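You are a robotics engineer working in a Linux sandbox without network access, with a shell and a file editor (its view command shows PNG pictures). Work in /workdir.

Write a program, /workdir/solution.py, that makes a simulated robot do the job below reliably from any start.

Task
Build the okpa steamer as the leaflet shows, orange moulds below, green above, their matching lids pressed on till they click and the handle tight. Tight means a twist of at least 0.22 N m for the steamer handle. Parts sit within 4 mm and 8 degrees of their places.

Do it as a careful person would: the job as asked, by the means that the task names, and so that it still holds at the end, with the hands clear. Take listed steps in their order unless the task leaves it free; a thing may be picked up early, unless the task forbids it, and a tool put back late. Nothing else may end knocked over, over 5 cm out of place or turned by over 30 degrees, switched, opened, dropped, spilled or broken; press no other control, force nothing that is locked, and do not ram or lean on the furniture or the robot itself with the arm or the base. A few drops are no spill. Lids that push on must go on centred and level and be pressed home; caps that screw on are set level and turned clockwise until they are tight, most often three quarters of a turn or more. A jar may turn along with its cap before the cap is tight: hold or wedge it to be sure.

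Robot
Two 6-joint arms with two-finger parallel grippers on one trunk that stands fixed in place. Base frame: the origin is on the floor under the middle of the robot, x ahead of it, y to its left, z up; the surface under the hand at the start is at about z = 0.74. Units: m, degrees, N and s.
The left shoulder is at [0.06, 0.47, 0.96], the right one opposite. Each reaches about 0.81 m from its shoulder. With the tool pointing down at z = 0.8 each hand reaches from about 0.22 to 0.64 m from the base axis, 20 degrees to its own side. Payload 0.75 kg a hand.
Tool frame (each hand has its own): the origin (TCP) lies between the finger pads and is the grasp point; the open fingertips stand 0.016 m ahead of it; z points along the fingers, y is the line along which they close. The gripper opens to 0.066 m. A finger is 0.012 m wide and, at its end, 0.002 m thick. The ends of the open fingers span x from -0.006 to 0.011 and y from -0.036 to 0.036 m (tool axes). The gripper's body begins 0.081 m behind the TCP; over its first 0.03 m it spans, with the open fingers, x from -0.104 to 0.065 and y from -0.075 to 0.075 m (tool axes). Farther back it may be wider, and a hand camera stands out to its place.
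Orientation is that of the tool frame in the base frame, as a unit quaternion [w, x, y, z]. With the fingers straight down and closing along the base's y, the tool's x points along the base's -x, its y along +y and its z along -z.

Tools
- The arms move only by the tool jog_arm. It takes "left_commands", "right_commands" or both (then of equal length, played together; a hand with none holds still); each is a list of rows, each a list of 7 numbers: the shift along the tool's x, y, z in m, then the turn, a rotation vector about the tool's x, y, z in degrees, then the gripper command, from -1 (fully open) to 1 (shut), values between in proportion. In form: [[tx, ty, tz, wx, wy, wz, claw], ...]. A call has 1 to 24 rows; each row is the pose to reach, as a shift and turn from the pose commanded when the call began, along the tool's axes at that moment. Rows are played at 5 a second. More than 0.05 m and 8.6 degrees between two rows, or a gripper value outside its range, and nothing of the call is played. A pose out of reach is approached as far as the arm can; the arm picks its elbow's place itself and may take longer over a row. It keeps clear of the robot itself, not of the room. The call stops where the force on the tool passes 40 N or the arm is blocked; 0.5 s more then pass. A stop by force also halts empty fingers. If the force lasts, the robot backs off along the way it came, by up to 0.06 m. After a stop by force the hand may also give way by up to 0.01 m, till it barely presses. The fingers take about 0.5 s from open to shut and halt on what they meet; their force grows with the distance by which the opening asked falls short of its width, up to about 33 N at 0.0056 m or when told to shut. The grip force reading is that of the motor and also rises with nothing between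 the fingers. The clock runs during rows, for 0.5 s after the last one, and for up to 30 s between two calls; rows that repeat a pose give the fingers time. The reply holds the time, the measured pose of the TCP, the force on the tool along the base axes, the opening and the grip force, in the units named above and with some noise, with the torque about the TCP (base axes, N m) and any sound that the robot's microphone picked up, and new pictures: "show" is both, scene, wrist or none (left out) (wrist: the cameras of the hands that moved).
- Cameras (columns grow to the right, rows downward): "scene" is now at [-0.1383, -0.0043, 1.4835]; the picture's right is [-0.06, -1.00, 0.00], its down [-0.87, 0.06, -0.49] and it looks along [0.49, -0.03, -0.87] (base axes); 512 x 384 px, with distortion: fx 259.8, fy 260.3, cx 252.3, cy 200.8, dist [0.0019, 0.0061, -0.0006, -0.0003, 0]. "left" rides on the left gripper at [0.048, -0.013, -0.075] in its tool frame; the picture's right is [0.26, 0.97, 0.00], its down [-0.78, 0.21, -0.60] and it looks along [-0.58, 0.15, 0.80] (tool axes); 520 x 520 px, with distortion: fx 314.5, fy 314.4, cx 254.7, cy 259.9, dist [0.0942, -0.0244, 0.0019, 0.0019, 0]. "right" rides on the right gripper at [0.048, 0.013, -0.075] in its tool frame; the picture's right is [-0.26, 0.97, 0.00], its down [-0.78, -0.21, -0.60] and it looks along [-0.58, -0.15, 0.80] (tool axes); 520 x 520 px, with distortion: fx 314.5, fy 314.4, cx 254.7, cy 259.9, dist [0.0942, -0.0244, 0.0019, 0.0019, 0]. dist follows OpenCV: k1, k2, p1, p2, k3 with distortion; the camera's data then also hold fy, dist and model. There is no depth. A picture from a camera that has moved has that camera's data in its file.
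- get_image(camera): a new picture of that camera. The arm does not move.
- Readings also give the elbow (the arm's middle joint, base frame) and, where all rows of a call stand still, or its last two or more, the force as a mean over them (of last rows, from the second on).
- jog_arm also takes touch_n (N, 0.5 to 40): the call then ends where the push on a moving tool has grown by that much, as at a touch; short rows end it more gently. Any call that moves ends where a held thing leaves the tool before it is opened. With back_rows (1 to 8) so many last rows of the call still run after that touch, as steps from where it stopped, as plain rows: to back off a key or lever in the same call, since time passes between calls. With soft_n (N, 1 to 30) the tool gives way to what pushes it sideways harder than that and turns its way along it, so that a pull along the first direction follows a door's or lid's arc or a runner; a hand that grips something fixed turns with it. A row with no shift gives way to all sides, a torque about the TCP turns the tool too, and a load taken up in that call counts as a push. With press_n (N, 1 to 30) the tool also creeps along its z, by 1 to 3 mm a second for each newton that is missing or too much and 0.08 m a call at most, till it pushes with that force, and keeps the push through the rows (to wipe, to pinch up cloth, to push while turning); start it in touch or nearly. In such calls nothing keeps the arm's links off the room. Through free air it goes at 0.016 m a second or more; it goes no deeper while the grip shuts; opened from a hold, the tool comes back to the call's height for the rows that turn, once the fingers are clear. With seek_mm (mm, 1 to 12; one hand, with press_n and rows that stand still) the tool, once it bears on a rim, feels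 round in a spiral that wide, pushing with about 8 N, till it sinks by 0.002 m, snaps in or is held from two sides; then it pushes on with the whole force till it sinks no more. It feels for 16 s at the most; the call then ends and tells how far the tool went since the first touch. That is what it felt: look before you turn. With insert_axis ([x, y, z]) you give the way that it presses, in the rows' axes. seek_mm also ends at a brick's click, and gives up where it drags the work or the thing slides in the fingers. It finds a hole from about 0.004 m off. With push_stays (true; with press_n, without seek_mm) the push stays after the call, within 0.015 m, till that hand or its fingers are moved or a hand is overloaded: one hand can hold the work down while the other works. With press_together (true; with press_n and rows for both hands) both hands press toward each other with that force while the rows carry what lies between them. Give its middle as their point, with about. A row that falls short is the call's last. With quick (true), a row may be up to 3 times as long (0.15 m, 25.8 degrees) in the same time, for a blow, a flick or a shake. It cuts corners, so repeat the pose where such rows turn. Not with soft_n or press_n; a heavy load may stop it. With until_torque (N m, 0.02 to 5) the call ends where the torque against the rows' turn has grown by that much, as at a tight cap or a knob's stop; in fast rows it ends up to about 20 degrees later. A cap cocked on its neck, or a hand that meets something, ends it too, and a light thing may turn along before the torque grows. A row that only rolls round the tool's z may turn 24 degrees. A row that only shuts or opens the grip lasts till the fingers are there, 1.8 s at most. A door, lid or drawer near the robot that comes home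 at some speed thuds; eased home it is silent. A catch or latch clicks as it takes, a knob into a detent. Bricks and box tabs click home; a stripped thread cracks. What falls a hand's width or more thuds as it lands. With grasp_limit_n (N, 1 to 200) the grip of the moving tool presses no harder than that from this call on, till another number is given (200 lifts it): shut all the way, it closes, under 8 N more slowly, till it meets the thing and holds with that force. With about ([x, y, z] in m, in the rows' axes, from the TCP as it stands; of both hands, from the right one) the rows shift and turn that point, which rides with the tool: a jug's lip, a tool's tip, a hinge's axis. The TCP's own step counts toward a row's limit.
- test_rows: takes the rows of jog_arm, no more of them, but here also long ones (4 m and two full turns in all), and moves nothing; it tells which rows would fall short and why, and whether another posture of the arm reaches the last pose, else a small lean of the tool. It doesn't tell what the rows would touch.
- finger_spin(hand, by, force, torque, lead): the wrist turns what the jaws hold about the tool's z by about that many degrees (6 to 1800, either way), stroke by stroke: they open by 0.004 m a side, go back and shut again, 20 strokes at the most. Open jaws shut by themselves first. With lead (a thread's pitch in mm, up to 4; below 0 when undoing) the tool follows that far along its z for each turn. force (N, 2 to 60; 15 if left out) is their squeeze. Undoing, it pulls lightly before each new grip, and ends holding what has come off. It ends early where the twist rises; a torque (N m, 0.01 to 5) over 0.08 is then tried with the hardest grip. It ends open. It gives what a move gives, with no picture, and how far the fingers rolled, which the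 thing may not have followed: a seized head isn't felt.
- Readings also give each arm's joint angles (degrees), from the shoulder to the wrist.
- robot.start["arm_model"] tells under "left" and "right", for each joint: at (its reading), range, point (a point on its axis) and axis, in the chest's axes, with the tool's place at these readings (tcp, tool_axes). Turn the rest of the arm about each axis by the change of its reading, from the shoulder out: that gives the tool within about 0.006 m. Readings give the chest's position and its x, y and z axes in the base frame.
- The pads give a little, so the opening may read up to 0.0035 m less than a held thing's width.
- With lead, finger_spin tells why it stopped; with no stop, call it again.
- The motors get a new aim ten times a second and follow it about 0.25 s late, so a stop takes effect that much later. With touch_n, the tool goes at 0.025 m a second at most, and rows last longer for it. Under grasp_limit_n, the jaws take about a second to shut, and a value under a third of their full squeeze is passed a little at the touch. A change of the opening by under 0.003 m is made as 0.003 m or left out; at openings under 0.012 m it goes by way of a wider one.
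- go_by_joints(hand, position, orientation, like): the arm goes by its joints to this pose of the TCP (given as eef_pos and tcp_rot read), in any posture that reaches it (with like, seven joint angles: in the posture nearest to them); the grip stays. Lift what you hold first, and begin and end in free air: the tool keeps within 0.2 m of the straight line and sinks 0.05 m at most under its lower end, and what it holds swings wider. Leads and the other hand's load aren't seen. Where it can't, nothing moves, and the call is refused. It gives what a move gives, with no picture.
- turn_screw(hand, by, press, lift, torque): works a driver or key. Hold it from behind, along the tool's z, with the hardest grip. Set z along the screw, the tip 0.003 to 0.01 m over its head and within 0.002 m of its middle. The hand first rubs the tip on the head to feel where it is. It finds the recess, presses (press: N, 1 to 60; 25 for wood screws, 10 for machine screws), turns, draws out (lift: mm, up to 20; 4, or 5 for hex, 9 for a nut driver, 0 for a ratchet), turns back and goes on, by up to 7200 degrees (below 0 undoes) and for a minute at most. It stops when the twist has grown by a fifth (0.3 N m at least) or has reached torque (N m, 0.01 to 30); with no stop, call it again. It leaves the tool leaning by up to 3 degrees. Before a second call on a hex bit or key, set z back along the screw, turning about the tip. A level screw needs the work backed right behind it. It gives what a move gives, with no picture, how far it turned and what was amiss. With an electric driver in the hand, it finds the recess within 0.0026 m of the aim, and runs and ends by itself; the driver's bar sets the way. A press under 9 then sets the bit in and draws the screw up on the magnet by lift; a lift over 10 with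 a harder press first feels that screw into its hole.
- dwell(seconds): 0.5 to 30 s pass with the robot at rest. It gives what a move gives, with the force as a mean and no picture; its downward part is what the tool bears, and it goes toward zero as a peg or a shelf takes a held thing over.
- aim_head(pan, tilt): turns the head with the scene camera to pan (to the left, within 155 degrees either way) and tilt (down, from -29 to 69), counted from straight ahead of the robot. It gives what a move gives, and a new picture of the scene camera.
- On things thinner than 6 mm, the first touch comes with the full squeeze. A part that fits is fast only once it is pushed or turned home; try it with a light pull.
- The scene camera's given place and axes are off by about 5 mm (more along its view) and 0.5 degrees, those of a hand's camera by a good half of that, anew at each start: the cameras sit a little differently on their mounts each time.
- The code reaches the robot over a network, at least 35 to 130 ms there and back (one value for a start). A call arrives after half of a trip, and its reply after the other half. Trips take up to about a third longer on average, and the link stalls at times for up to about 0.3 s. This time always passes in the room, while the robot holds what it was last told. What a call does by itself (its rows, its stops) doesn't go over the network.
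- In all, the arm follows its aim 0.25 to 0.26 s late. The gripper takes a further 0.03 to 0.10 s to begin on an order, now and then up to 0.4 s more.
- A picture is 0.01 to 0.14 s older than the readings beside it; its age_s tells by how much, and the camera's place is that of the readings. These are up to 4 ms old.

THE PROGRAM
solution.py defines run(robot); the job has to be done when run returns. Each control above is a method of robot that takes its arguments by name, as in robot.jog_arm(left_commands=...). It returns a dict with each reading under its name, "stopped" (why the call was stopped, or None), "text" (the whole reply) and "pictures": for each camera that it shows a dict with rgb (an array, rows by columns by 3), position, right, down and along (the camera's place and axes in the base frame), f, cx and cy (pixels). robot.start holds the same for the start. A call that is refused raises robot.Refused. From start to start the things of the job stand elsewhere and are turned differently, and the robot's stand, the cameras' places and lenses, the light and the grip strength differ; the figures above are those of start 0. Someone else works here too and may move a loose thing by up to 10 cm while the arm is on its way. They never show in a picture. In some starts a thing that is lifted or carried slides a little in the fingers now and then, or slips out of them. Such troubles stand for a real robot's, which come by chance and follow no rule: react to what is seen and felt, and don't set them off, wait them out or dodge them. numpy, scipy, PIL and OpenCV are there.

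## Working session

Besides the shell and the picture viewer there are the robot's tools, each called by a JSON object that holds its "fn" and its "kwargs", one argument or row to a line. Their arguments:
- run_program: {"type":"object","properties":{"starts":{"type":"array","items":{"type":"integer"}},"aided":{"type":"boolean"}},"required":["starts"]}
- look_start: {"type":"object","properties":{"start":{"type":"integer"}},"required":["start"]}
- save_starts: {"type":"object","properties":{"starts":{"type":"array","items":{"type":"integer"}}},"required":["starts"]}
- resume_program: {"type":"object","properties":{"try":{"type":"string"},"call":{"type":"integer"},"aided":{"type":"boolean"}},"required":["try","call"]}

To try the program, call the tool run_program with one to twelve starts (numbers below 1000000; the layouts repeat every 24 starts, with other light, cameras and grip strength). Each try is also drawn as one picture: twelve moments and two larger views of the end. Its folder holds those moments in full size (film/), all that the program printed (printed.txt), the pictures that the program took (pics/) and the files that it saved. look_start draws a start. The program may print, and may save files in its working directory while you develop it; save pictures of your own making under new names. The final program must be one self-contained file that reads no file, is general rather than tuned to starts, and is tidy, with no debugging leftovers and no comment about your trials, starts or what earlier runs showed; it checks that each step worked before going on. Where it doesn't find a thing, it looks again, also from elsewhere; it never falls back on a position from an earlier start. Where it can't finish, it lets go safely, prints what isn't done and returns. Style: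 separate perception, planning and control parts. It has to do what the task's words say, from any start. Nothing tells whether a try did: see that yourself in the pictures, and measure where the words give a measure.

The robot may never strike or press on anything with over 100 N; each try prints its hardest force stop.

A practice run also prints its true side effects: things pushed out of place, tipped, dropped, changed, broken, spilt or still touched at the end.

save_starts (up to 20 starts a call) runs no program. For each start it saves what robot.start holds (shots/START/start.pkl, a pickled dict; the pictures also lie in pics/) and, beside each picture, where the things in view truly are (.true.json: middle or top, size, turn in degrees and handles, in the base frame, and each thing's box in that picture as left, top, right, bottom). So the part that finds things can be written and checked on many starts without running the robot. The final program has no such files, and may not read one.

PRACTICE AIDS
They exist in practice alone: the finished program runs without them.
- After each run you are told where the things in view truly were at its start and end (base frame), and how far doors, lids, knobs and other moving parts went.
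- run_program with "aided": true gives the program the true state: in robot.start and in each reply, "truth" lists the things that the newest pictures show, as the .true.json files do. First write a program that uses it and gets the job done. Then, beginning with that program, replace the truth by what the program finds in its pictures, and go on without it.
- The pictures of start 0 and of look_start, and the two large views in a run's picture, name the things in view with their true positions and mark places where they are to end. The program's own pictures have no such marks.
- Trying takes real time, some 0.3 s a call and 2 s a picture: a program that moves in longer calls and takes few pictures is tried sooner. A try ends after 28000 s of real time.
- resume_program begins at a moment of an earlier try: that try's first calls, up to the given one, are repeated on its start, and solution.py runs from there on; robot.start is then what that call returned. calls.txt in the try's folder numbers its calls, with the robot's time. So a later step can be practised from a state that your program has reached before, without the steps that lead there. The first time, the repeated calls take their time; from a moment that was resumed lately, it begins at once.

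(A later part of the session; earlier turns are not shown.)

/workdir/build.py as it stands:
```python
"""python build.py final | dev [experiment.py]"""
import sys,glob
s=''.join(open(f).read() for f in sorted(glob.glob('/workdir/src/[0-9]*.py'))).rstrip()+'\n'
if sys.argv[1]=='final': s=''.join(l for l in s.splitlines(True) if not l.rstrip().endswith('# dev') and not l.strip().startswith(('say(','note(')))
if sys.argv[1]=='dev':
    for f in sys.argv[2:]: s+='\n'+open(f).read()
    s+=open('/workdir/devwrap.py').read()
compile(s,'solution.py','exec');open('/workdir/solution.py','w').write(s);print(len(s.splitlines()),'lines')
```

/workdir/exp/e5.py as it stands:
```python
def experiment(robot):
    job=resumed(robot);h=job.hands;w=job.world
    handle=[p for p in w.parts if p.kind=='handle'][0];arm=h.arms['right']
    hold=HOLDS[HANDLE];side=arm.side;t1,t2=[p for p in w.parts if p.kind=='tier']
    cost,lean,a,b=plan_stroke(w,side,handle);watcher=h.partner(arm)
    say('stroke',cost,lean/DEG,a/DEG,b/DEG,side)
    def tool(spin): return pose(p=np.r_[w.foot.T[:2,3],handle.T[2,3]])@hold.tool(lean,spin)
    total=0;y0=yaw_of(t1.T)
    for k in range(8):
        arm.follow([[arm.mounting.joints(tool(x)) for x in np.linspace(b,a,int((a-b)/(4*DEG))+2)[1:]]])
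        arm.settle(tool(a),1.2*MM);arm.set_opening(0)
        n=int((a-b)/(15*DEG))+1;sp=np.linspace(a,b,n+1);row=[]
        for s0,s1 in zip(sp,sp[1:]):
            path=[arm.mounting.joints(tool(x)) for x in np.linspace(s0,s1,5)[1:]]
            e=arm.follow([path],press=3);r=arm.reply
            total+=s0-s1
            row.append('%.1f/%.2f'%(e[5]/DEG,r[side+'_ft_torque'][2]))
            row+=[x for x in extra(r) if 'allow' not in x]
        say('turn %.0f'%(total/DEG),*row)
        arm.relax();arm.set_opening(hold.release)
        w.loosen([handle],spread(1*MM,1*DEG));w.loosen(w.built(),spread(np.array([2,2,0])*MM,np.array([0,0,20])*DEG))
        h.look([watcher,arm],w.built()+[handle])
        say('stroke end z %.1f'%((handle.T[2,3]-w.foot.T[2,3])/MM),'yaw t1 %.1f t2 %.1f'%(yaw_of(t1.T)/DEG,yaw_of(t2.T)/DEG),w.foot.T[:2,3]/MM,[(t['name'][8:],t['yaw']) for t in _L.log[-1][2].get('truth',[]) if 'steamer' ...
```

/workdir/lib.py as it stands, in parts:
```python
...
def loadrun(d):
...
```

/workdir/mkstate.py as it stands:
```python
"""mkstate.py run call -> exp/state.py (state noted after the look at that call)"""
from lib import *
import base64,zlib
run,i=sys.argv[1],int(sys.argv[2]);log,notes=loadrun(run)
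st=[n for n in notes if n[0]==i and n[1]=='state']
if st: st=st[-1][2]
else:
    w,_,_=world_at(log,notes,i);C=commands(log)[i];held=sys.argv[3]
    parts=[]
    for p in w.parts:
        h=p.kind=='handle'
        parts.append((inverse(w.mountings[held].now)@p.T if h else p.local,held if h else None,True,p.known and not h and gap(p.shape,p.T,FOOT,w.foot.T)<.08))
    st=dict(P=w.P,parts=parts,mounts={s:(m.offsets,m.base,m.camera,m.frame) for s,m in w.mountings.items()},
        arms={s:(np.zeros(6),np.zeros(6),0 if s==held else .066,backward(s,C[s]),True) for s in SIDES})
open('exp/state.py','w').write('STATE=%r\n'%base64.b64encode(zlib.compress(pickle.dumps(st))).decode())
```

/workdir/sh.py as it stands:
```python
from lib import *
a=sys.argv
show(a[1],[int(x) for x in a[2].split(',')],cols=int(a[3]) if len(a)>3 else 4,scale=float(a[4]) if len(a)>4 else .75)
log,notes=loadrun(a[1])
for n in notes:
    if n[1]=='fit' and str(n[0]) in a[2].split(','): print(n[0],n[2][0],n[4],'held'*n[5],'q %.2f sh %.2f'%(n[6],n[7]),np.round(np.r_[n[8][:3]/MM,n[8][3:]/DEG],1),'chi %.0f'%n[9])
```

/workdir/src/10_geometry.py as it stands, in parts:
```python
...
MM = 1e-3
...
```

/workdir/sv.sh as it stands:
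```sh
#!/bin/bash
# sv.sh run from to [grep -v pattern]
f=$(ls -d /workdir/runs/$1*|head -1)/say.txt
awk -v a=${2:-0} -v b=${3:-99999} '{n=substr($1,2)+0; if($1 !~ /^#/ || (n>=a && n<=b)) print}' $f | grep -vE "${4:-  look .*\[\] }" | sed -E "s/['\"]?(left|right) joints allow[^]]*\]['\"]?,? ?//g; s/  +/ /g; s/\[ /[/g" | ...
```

{"fn": "resume_program", "kwargs": {
  "try": "015_start144",
  "call": 409,
  "aided": true
}}

```text
start 144: the program ran to its end; ended at 1100 s after 127 calls; force stops 0; side effects: none; picture: runs/016_start144/film.png
truly, at the start (base frame, m): steamer foot middle [0.456, -0.049, 0.815], turned -93.0 degrees; steamer tier middle [0.504, 0.328, 0.761], turned -169.0 degrees; orange mould middle [0.285, 0.379, 0.773], turned -35.0 degrees; orange mould middle [0.318, 0.26, 0.773], turned -177.0 degrees; orange mould middle [0.285, 0.151, 0.773], turned 104.0 degrees; steamer tier middle [0.49, -0.473, 0.761], turned -4.0 degrees; green mould middle [0.336, -0.443, 0.773], turned -91.0 degrees; green mould middle [0.279, -0.354, 0.773], turned 153.0 degrees; green mould middle [0.474, -0.206, 0.773], turned -160.0 degrees; spacer tube middle [0.596, 0.038, 0.765], turned 160.0 degrees; orange lid middle [0.59, 0.137, 0.761], turned -173.0 degrees; orange lid middle [0.484, 0.145, 0.761], turned -92.0 degrees; orange lid middle [0.398, 0.104, 0.758], turned -21.0 degrees; green lid middle [0.293, -0.122, 0.752], turned -126.0 degrees; green lid middle [0.288, 0.02, 0.752], turned 66.0 degrees; green lid middle [0.661, -0.206, 0.752], turned -21.0 degrees
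truly, at the end (base frame, m): steamer foot middle [0.472, -0.046, 0.815], turned -101.0 degrees; steamer tier middle [0.472, -0.046, 0.786], turned 38.0 degrees; orange mould middle [0.285, 0.379, 0.773], turned -35.0 degrees; orange mould middle [0.318, 0.26, 0.773], turned -177.0 degrees; orange mould middle [0.449, -0.101, 0.779], turned 52.0 degrees; steamer tier middle [0.472, -0.046, 0.861], turned 38.0 degrees; green mould middle [0.336, -0.443, 0.773], turned -91.0 degrees; green mould middle [0.279, -0.354, 0.773], turned 153.0 degrees; green mould middle [0.474, -0.206, 0.773], turned -160.0 degrees; spacer tube middle [0.472, -0.046, 0.824], turned 144.0 degrees; orange lid middle [0.59, 0.137, 0.761], turned -173.0 degrees; orange lid middle [0.484, 0.145, 0.761], turned -92.0 degrees; orange lid middle [0.449, -0.101, 0.809], turned -36.0 degrees; green lid middle [0.293, -0.122, 0.752], turned -126.0 degrees; green lid middle [0.288, 0.02, 0.752], turned 66.0 degrees; green lid middle [0.661, -0.206, 0.752], turned -21.0 degrees
calls 128 real 508 cpu 10
```

```bash
cd /workdir; W=260 ./sv.sh 016_start144
```

```text
#0 stroke 0.7826701106453524 14.999999999999998 101.21963567109366 -8.780364328906339 right
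#15 turn 110 0.3/0.15 -0.1/0.13 0.1/0.11 0.1/0.09 -0.0/0.11 -0.1/0.14 -0.1/0.15 0.1/0.18
#18 stroke end z 135.3 yaw t1 -88.3 t2 152.2 [467.67 -46.9 ] [('foot', -97.0), ('tier', 41.0), ('tier', 41.0)]
#30 turn 220 -0.0/0.16 0.5/0.15 0.1/0.13 0.3/0.13 0.3/0.16 0.2/0.12 0.4/0.15 0.1/0.12
#33 look ['l', 'r'] [('orange lid', 0)] 5
#33 stroke end z 135.0 yaw t1 -110.5 t2 130.0 [468.35 -47.01] [('foot', -98.0), ('tier', 40.0), ('tier', 41.0)]
#49 turn 330 0.2/0.12 -0.1/0.16 0.2/0.14 0.0/0.12 0.2/0.12 -0.4/0.17 -0.0/0.14 -0.2/0.17
#52 look ['l', 'r'] [('orange mould', 0), ('orange lid', 0)] 6
#52 stroke end z 134.5 yaw t1 -110.4 t2 130.1 [469.26 -47.66] [('foot', -98.0), ('tier', 41.0), ('tier', 41.0)]
#63 turn 440 0.4/0.16 0.2/0.16 0.3/0.13 0.2/0.12 0.4/0.12 0.0/0.14 0.4/0.12 -0.3/0.18
#66 look ['l', 'r'] [('orange mould', 0), ('orange lid', 0)] 6
#66 stroke end z 133.9 yaw t1 -111.6 t2 128.9 [470.41 -48.51] [('foot', -99.0), ('tier', 39.0), ('tier', 40.0)]
#77 turn 550 0.3/0.16 0.2/0.09 0.2/0.15 0.4/0.15 0.4/0.15 0.4/0.15 0.1/0.11 -0.1/0.12
#80 look ['l', 'r'] [('orange lid', 0)] 5
#80 stroke end z 133.5 yaw t1 -99.9 t2 140.6 [471.59 -49.9 ] [('foot', -100.0), ('tier', 39.0), ('tier', 39.0)]
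#91 turn 660 0.4/0.14 0.1/0.14 0.1/0.15 -0.1/-0.01 0.6/0.12 0.4/0.09 -0.3/0.14 0.0/0.13
#94 stroke end z 133.2 yaw t1 -83.8 t2 156.7 [472.67 -51.37] [('foot', -100.0), ('tier', 38.0), ('tier', 38.0)]
#109 turn 770 0.1/0.15 0.4/0.17 0.1/0.12 0.5/0.11 0.7/0.13 0.6/0.10 0.4/0.18 0.2/0.13
#112 stroke end z 132.8 yaw t1 -58.5 t2 -178.0 [472.48 -51.17] [('foot', -101.0), ('tier', 37.0), ('tier', 38.0)]
#124 turn 880 0.1/0.17 -0.3/0.13 0.2/0.15 -0.0/0.12 -0.2/0.13 0.1/0.14 0.1/0.15 -0.2/0.16
#127 stroke end z 132.6 yaw t1 -50.9 t2 -170.4 [473.2 -50.64] [('foot', -101.0), ('tier', 38.0), ('tier', 38.0)]
```

```bash
cd /workdir; export OMP_NUM_THREADS=1 OPENBLAS_NUM_THREADS=1; python sh.py 016_start144 18,127 2 1.0
```

```text
18 l foot  q 0.79 sh 0.35 [-2.   4.2  3.1 -0.  -0.2 -0. ] chi 1
18 l tier  q 0.68 sh 0.81 [ 0.1  0.1  0.2 -0.5  0.1 12.6] chi 6
18 l tier  q 0.66 sh 0.96 [-0.4  1.4  0.2 -0.1 -0.1  0.2] chi 1
18 l handle  q 0.82 sh 0.51 [ 1.6 -1.3 -0.5 -0.3 -0.3 -0. ] chi 1
18 r handle  q 0.66 sh 0.98 [ 0.5  0.4 -0.4  0.4  0.2  0. ] chi 1
127 l foot  q 0.72 sh 0.35 [-2.3  5.8  3.1  0.4 -0.8 -0. ] chi 3
127 l tier  q 0.59 sh 0.85 [ 1.7 -1.1 -0.4 -1.   0.1  1.3] chi 5
127 l tier  q 0.74 sh 0.93 [-0.6  0.2  0.1 -0.1 -0.2  0.6] chi 1
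127 l handle  q 0.94 sh 0.45 [ 3.1 -2.5 -0.6 -0.2 -0.6 -0. ] chi 2
127 r handle  q 0.70 sh 1.00 [ 0.7 -0.5 -0.3 -0.2  0.2  0. ] chi 1
```

View /workdir/tmp/a.png

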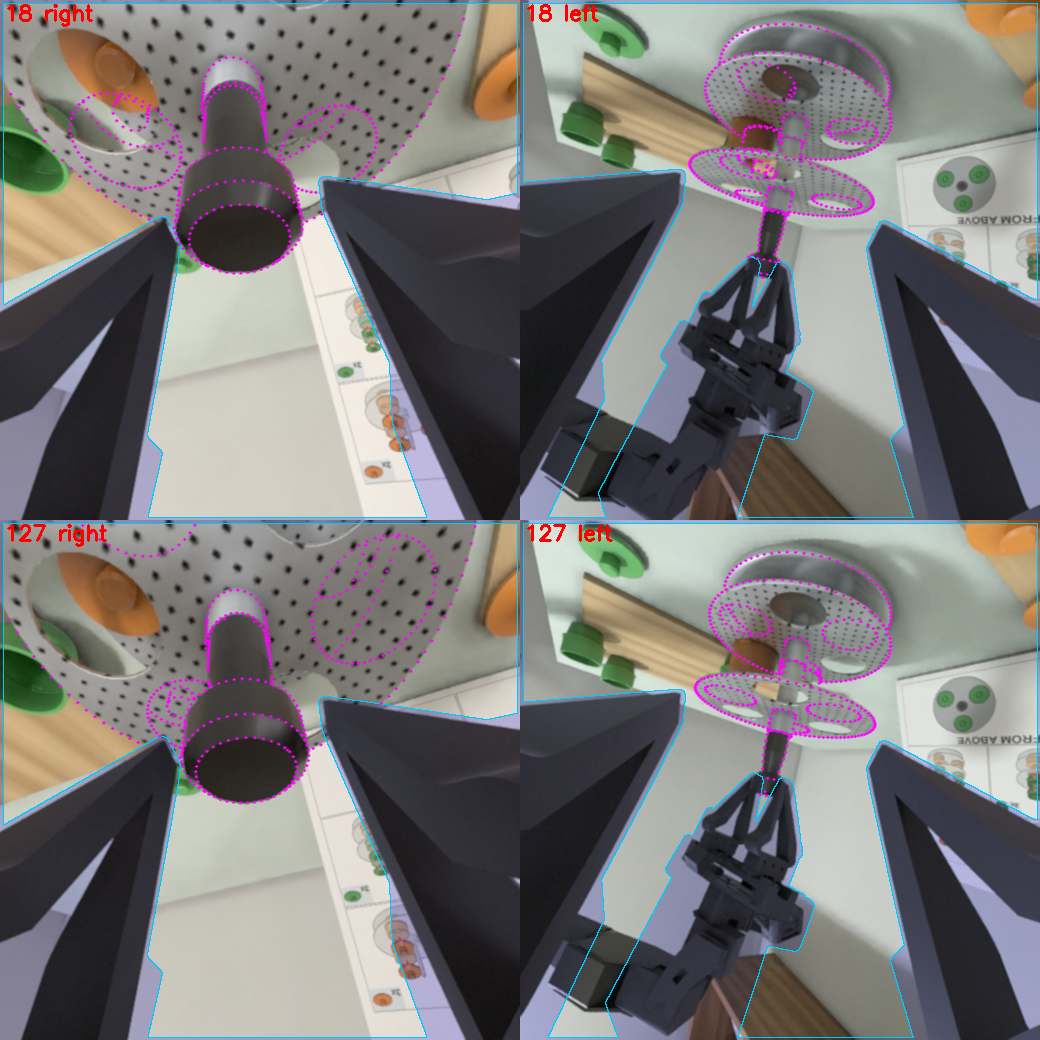

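```bash
cd /workdir; export OMP_NUM_THREADS=1 OPENBLAS_NUM_THREADS=1; cat lib.py; cat > t17.py <<'EOF'
from lib import *
ims=[]
for run,calls in (('015_start144',None),('016_start144',None)):
    log,notes=loadrun(run)
    looks=[n for n in notes if n[1]=='look']
    for n in looks:
        P={k:v for k,v in n[2].items()}
        t=[T for k,(kind,T) in P.items() if kind=='tier'];hd=[T for k,(kind,T) in P.items() if kind=='handle'][0];f=[T for k,(kind,T) in P.items() if kind=='foot'][0]
        print(run,n[0],'foot z %.1f t2 %.1f handle %.1f gap %.1f'%(f[2,3]/MM,max(x[2,3] for x in t)/MM,hd[2,3]/MM,(hd[2,3]-max(x[2,3] for x in t))/MM-25))
EOF
python t17.py
```

```text
"""dev: load src/*.py as one namespace"""
import glob,pickle,json,time,sys
for _f in sorted(glob.glob('/workdir/src/[0-9]*.py')): exec(compile(open(_f).read(),_f,'exec'))
from dev import sheet,loadpic
def note(*a): pass
def say(*a): pass
np.set_printoptions(precision=2,suppress=True,linewidth=220)
def draw(view,items,im=None,k=1,gamma=.7,mask=True):
    if im is None:
        im=(255*np.clip(view.rgb/255.,0,1)**gamma).astype(np.uint8)
        if mask: im[view.free==0]=im[view.free==0]*[.8,.8,1]+[0,0,0]
        if mask: im[cv2.morphologyEx(view.free,cv2.MORPH_GRADIENT,np.ones((2,2)))>0]=(0,200,255)
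        im=cv2.resize(im,None,fx=k,fy=k,interpolation=cv2.INTER_CUBIC)
    for shape,T,*col in items:
        X,u,n,o,_=view.outline(shape,T,(),4/k+1)
        for v in (u+.5)*k-.5: cv2.circle(im,(int(v[0]*16),int(v[1]*16)),14,col[0] if col else (255,0,255),-1,cv2.LINE_AA,4)
    return im
KN={'steamer foot':'foot','steamer tier':'tier','spacer tube':'spacer'}
def truth_parts(T):
    out=[]
    for t in T:
        k=KN.get(t['name'],t['name'])
        if k in KINDS: out.append((k,pose(rot_z((t['yaw']+90)*DEG),np.array(t['centre'])-KINDS[k][0].middle),t['tilt']))
    return out
def given_camera(p):
    U,_,V=np.linalg.svd(np.c_[p['right'],p['down'],p['along']]);return pose(U@V,p['position'])
import os
def loadrun(d):
    d=glob.glob(f'/workdir/runs/{d}*')[0] if not os.path.isdir(d) else d
    log,notes=pickle.load(open(d+'/log.pkl','rb'))
    files={c:sorted(glob.glob(f'{d}/pics/*_{c}.png'),key=lambda f:int(os.path.basename(f).split('_')[0])) for c in('left','right','scene')}
    for name,kw,r in log:
        if isinstance(r,dict):
            for c,p in (r.get('pictures') or {}).items():
                p['file']=files[c].pop(0) if files[c] else None
    if any(files.values()): print('loadrun: left over',{c:len(f) for c,f in files.items()})
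    return log,notes
def full(r):
    for p in (r.get('pictures') or {}).values():
        if 'rgb' not in p: p['rgb']=cv2.imread(p['file'])[:,:,::-1].copy()
    return r
class Fake:
    """kinematic stand-in: old pictures, perfect joints"""
    class Refused(Exception): pass
    def __init__(s,start,scene):
        s.start=start;s.scene=scene;s.T={h:forward(h,read_joints(h,start))[0] for h in SIDES};s.n=0;s.q={h:read_joints(h,start) for h in SIDES}
    def play(s,h,T):
        c=backward(h,T);sag,band=Servo(h).slack(s.q[h]);s.q[h]=np.clip(s.q[h],c+sag-band,c+sag+band)
    def rep(s,pics={}):
        r=dict(s.start);r['pictures']=pics
        for h in SIDES:
            s.play(h,s.T[h]);q=s.q[h];T=forward(h,q)[0];x,y,z,w=Rotation.from_matrix(T[:3,:3]).as_quat()
            r[h+'_eef_pos']=T[:3,3];r[h+'_tcp_rot']=[w,x,y,z];q=q/DEG*([-1,1,1,-1,1,-1] if h=='left' else 1);r[h+'_joint angles']=np.insert(q,2,0)
        return r
    def go_by_joints(s,hand,position,orientation,like=None):
        w,x,y,z=orientation;s.T[hand]=pose(Rotation.from_quat([x,y,z,w]).as_matrix(),position);return s.rep()
    def aim_head(s,**k): return s.rep({'scene':s.scene})
    def jog_arm(s,show='none',**k):
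        for h in SIDES:
            if h+'_commands' in k:
                for r in np.array(k[h+'_commands']): s.play(h,s.T[h]@pose(rot(r[3:6]*DEG),r[:3]))
                r=np.array(k[h+'_commands'][-1]);s.T[h]=s.T[h]@pose(rot(r[3:6]*DEG),r[:3]);s.n+=len(k[h+'_commands'])
        return s.rep(s.start['pictures'] if show!='none' else {})
def all_truth(log):
    for name,kw,r in log:
        if isinstance(r,dict) and r.get('truth') and name=='aim_head': return truth_parts(r['truth'])
def commands(log):
    """per call: commanded pose of each arm (dead reckoning)"""
    C={s:None for s in SIDES};out=[]
    for n,k,r in log:
        if isinstance(r,dict):
            if n=='go_by_joints':
                w,x,y,z=k['orientation'];C[k['hand']]=pose(Rotation.from_quat([x,y,z,w]).as_matrix(),k['position'])
            if n=='jog_arm':
                for s in SIDES:
                    if s+'_commands' in k and C[s] is not None:
                        row=np.array(k[s+'_commands'][-1]);C[s]=C[s]@pose(rot(row[3:6]*DEG),row[:3])
                        if r['stopped']: C[s]=None
        out.append(dict(C))
    return out
def world_at(log,notes,i):
    """world as noted after the look at call i, and that look's shots"""
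    n=[n for n in notes if n[0]<=i and n[1]=='look'][-1];w=World()
    for p in w.parts:
        if p.index[0] in n[2]: w.put(p,n[2][p.index[0]][1],spread(.0015,2*DEG));p.confirmed=True
    for s,m in w.mountings.items(): m.offsets,m.base,m.camera,m.frame=n[3][s]
    w.P[:36,:36]*=.002
    r=full(log[i][2]);w.read(r)
    return w,[Shot(w,s,p) for s,p in r['pictures'].items() if s!='scene'],[p for p in w.parts if p.index[0] in n[4]]
def show(run,idx,out='tmp/a.png',cols=4,scale=1,every=False):
    log,notes=loadrun(run);ims=[]
    for i in idx:
        w,shots,parts=world_at(log,notes,i)
        for sh in shots:
            im=draw(sh,[],mask=True)
            for p in (w.known() if every else parts):
                T=inverse(sh.camera)@p.T
                if T[2,3]<.01: continue
                X,u,n,o,_=sh.outline(p.shape,T,w.in_the_way(sh.camera,p),6)
                for v in u: cv2.circle(im,(int(v[0]*16),int(v[1]*16)),14,(255,0,255),-1,cv2.LINE_AA,4)
            cv2.putText(im,'%d %s'%(i,sh.mounting.side),(4,20),0,.7,(255,0,0),2);ims.append(im)
    sheet(ims,min(cols,len(ims)),out,scale)
015_start144 2 foot z 742.1 t2 850.0 handle 895.3 gap 20.3
015_start144 8 foot z 741.8 t2 850.1 handle 895.7 gap 20.6
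015_start144 13 foot z 741.7 t2 850.0 handle 896.4 gap 21.4
015_start144 32 foot z 741.7 t2 849.9 handle 881.6 gap 6.7
015_start144 36 foot z 741.6 t2 849.9 handle 881.5 gap 6.6
015_start144 39 foot z 741.4 t2 849.7 handle 881.0 gap 6.3
015_start144 54 foot z 741.4 t2 849.7 handle 880.8 gap 6.1
015_start144 71 foot z 741.5 t2 849.7 handle 880.4 gap 5.7
015_start144 88 foot z 741.5 t2 849.7 handle 880.0 gap 5.3
015_start144 106 foot z 741.5 t2 849.7 handle 879.5 gap 4.8
015_start144 121 foot z 741.5 t2 849.7 handle 879.2 gap 4.5
015_start144 136 foot z 741.5 t2 849.8 handle 878.8 gap 4.0
015_start144 151 foot z 741.6 t2 849.8 handle 878.5 gap 3.7
015_start144 167 foot z 741.5 t2 849.8 handle 877.9 gap 3.1
015_start144 184 foot z 741.5 t2 849.8 handle 877.4 gap 2.7
015_start144 199 foot z 741.5 t2 849.8 handle 877.1 gap 2.4
016_start144 18 foot z 741.4 t2 849.8 handle 876.8 gap 2.0
016_start144 33 foot z 741.4 t2 849.8 handle 876.3 gap 1.6
016_start144 52 foot z 741.5 t2 849.8 handle 876.0 gap 1.2
016_start144 66 foot z 741.6 t2 849.8 handle 875.5 gap 0.7
016_start144 80 foot z 741.6 t2 849.8 handle 875.1 gap 0.4
016_start144 94 foot z 741.6 t2 849.8 handle 874.8 gap 0.1
016_start144 112 foot z 741.5 t2 849.8 handle 874.4 gap -0.4
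016_start144 127 foot z 741.5 t2 849.8 handle 874.1 gap -0.7
```

```bash
cd /workdir; export OMP_NUM_THREADS=1 OPENBLAS_NUM_THREADS=1; tail -1 runs/016_start144/calls.txt; python mkstate.py 016_start144 127 && sed -i 's/np.array(\[0,0,20\])/np.array([0,0,1])/; s/for k in range(8)/for k in range(6)/' exp/e5.py && python build.py dev exp/state.py exp/e5.py
```

```text
536 1100.1 s jog_arm
1900 lines
```

{"fn": "resume_program", "kwargs": {
  "try": "016_start144",
  "call": 536,
  "aided": true
}}

```text
start 144: the program ran to its end; ended at 1272 s after 102 calls; force stops 0; side effects: none; picture: runs/017_start144/film.png
truly, at the start (base frame, m): steamer foot middle [0.456, -0.049, 0.815], turned -93.0 degrees; steamer tier middle [0.504, 0.328, 0.761], turned -169.0 degrees; orange mould middle [0.285, 0.379, 0.773], turned -35.0 degrees; orange mould middle [0.318, 0.26, 0.773], turned -177.0 degrees; orange mould middle [0.285, 0.151, 0.773], turned 104.0 degrees; steamer tier middle [0.49, -0.473, 0.761], turned -4.0 degrees; green mould middle [0.336, -0.443, 0.773], turned -91.0 degrees; green mould middle [0.279, -0.354, 0.773], turned 153.0 degrees; green mould middle [0.474, -0.206, 0.773], turned -160.0 degrees; spacer tube middle [0.596, 0.038, 0.765], turned 160.0 degrees; orange lid middle [0.59, 0.137, 0.761], turned -173.0 degrees; orange lid middle [0.484, 0.145, 0.761], turned -92.0 degrees; orange lid middle [0.398, 0.104, 0.758], turned -21.0 degrees; green lid middle [0.293, -0.122, 0.752], turned -126.0 degrees; green lid middle [0.288, 0.02, 0.752], turned 66.0 degrees; green lid middle [0.661, -0.206, 0.752], turned -21.0 degrees
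truly, at the end (base frame, m): steamer foot middle [0.48, -0.042, 0.815], turned 79.0 degrees; steamer tier middle [0.479, -0.043, 0.786], turned -143.0 degrees; orange mould middle [0.285, 0.379, 0.773], turned -35.0 degrees; orange mould middle [0.318, 0.26, 0.773], turned -177.0 degrees; orange mould middle [0.501, 0.012, 0.779], turned -128.0 degrees; steamer tier middle [0.479, -0.042, 0.861], turned -143.0 degrees; green mould middle [0.336, -0.443, 0.773], turned -91.0 degrees; green mould middle [0.279, -0.354, 0.773], turned 153.0 degrees; green mould middle [0.474, -0.206, 0.773], turned -160.0 degrees; spacer tube middle [0.479, -0.042, 0.824], turned -36.0 degrees; orange lid middle [0.59, 0.137, 0.761], turned -173.0 degrees; orange lid middle [0.484, 0.145, 0.761], turned -92.0 degrees; orange lid middle [0.501, 0.012, 0.809], turned 144.0 degrees; green lid middle [0.293, -0.122, 0.752], turned -126.0 degrees; green lid middle [0.288, 0.02, 0.752], turned 66.0 degrees; green lid middle [0.661, -0.206, 0.752], turned -21.0 degrees
calls 103 real 301 cpu 8
```

```bash
cd /workdir; W=260 ./sv.sh 017_start144
```

```text
#0 stroke 0.7826701106453524 14.999999999999998 100.56197254558616 -9.43802745441385 right
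#16 turn 110 -0.0/0.14 0.4/0.12 0.5/0.11 0.3/0.13 0.4/0.20 0.3/0.27 0.5/0.48 0.9/0.56
#19 stroke end z 132.3 yaw t1 -51.4 t2 -170.8 [473.6 -48.33] [('foot', -109.0), ('tier', 29.0), ('tier', 29.0)]
#30 turn 220 1.1/0.50 0.9/0.52 0.9/0.47 0.9/0.44 0.9/0.40 0.4/0.39 0.8/0.52 0.4/0.44
#33 stroke end z 132.1 yaw t1 -51.6 t2 -171.0 [472.96 -46.62] [('foot', 144.0), ('tier', -78.0), ('tier', -78.0)]
#49 turn 330 0.9/0.43 0.9/0.50 0.8/0.42 1.0/0.44 1.0/0.50 0.8/0.47 0.2/0.32 0.7/0.43
#52 stroke end z 133.0 yaw t1 -52.2 t2 -171.6 [475.5 -47.34] [('foot', 36.0), ('tier', 174.0), ('tier', 174.0)]
#64 turn 440 0.8/0.55 1.0/0.49 0.8/0.50 0.7/0.49 0.4/0.44 0.9/0.54 0.4/0.49 0.5/0.48
#67 stroke end z 132.8 yaw t1 -51.8 t2 -171.2 [476.2 -46.83] [('foot', -71.0), ('tier', 67.0), ('tier', 67.0)]
#81 turn 550 0.2/0.49 0.6/0.51 0.2/0.33 1.1/0.52 0.4/0.50 0.6/0.47 0.9/0.57 0.7/0.52
#84 stroke end z 132.5 yaw t1 -52.6 t2 -172.0 [476.66 -45.18] [('foot', -173.0), ('tier', -35.0), ('tier', -36.0)]
#99 turn 660 0.6/0.49 0.8/0.50 1.0/0.54 1.1/0.51 0.5/0.40 1.0/0.55 0.9/0.52 0.7/0.48
#102 stroke end z 132.9 yaw t1 -53.9 t2 -173.4 [480.2 -47.01] [('foot', 79.0), ('tier', -143.0), ('tier', -143.0)]
```

```bash
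cd /workdir; ls runs/017_start144; python - <<'EOF'
import pickle
log,notes=pickle.load(open('/workdir/runs/017_start144/log.pkl','rb'))
print(log[-1][2]['truth'][:3]); print(log[-2][2]['text'])
EOF
cat t11.py t13.py
```

```text
calls.txt
film
film.png
log.pkl
pics
printed.txt
say.txt
solution.py
[{'name': 'steamer foot', 'centre': [0.48, -0.042, 0.815], 'size': [0.176, 0.176, 0.15], 'yaw': 79.0, 'tilt': 0, 'foot_top_z': [0.74, 0.89]}, {'name': 'steamer tier', 'centre': [0.479, -0.043, 0.786], 'size': [0.19, 0.19, 0.025], 'yaw': -143.0, 'tilt': 0, 'foot_top_z': [0.774, 0.799]}, {'name': 'orange mould', 'centre': [0.285, 0.379, 0.773], 'size': [0.057, 0.057, 0.048], 'yaw': -35.0, 'tilt': 0, 'foot_top_z': [0.749, 0.797]}]
time_s: 1271.6
left_eef_pos: [0.3525, 0.1657, 0.9356]
left_tcp_rot: [0.358, 0.476, 0.759, -0.263]
left_ft_force: [0.0, -0.2, -0.2]
left_mean force: [-0.08, 0.04, -0.09]
left_ft_torque: [0.0, 0.01, -0.01]
left_grip_width: 0.0656
left_grip_force: 0.1
left_joint angles: [33.8, 0.3, 0.0, 132.4, 89.5, 26.8, -108.0]
left_elbow: [0.1111, 0.4361, 1.26]
right_eef_pos: [0.4773, -0.0375, 0.9426]
right_tcp_rot: [0.131, 0.082, 0.988, 0.011]
right_ft_force: [-2.0, -3.3, -1.5]
right_mean force: [-2.58, -3.13, -1.23]
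right_ft_torque: [-0.07, 0.05, -0.11]
right_grip_width: 0.0492
right_grip_force: 0.0
right_joint angles: [49.8, 49.5, 0.0, 35.6, -11.4, 85.1, 59.2]
right_elbow: [0.232, -0.266, 1.11]
right joints allow a turn about the tool's z of: [110.0, -230.0]
chest position: [0.0001, 0.0, 0.9601]
chest axes: [[1.0, 0.0, 0.0], [0.0, 1.0, 0.0], [0.0, 0.0, 1.0]]
head pan, tilt: [-0.1, 52.0]
# smoke test with a kinematic fake and blind perception
import sys,os;ST=int(sys.argv[1]);sys.argv=['x']
src=open('solution.py').read();ns={};exec(compile(src,'solution.py','exec'),ns)
import lib,pickle,numpy as np
st=pickle.load(open(f'shots/{ST}/start.pkl','rb'))
import t10
F=lib.Fake(st,st['pictures']['scene'])
F.width={'left':.066,'right':.066}
tw=t10.truth_world(ST);W=[]
def spot(self,*a):
    W[:]=[self]
    for p,t in zip(self.parts,tw.parts):
        if t.known and not p.known: self.put(p,t.T,ns['spread'](.001,.01));p.confirmed=True
        if p.kind=='handle' and not p.known: self.put(p,ns['pose'](p=(.33,-.25,.749))@ns['resting_poses'](p.shape)[ST%14],ns['spread'](.001,.01));p.confirmed=True
ns['World'].spot=spot;ns['World'].search=lambda *a,**k:None;ns['World'].observe=lambda s,shot,parts:{p:True for p in parts}
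rep=F.rep;jog=F.jog_arm
def rep2(*a):
    r=rep(*a)
    for h in F.width: r[h+'_grip_width']=F.width[h]
    r['stopped']=None;r['text']='click' if 0 else ''
    return r
F.rep=rep2
def jog2(**k):
    for h in ('left','right'):
        if h+'_commands' in k:
            o=(1-k[h+'_commands'][-1][6])*.033
            if o>0: F.width[h]=o
            else:
                p=min(W[0].known(),key=lambda p:np.linalg.norm(ns['carry'](p.T,ns['UP']*ns['HOLDS'][p.shape].height)-F.T[h][:3,3]));F.width[h]=ns['HOLDS'][p.shape].width
    return jog(**k)
F.jog_arm=jog2;ns['Arm'].push=lambda s,f,rows=3:s.send([s.aimed])
os.chdir('tmp')
if os.path.exists('say.txt'): os.remove('say.txt')
ns['run'](F);print('rows',F.n)
from lib import *
import re
for run in sys.argv[1:]:
    log,notes=loadrun(run);d=glob.glob(f'runs/{run}*')[0]
    kind=None
    for l in open(d+'/say.txt'):
        m=re.match(r'#(\d+) ===== (?:then )?([a-z ]+?) (left|right)',l)
        if m: kind=m[2];side=m[3]
        m=re.match(r'#(\d+) (entry|hover)',l)
        if m and kind in('tier','spacer'):
            i=int(m[1]);tr=log[i][2].get('truth')
            if not tr: continue
            f=[t for t in tr if t['name']=='steamer foot'];p=[t for t in tr if KN.get(t['name'])==kind and t['centre'][2]>.88]
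            if f and p: print(run,i,kind,side,m[2],'true',np.round((np.array(p[0]['centre'])-f[0]['centre'])[:2]/MM,1),'tilt',p[0]['tilt'],'est',l[l.rindex('['):].strip())
print(tr[0])
```

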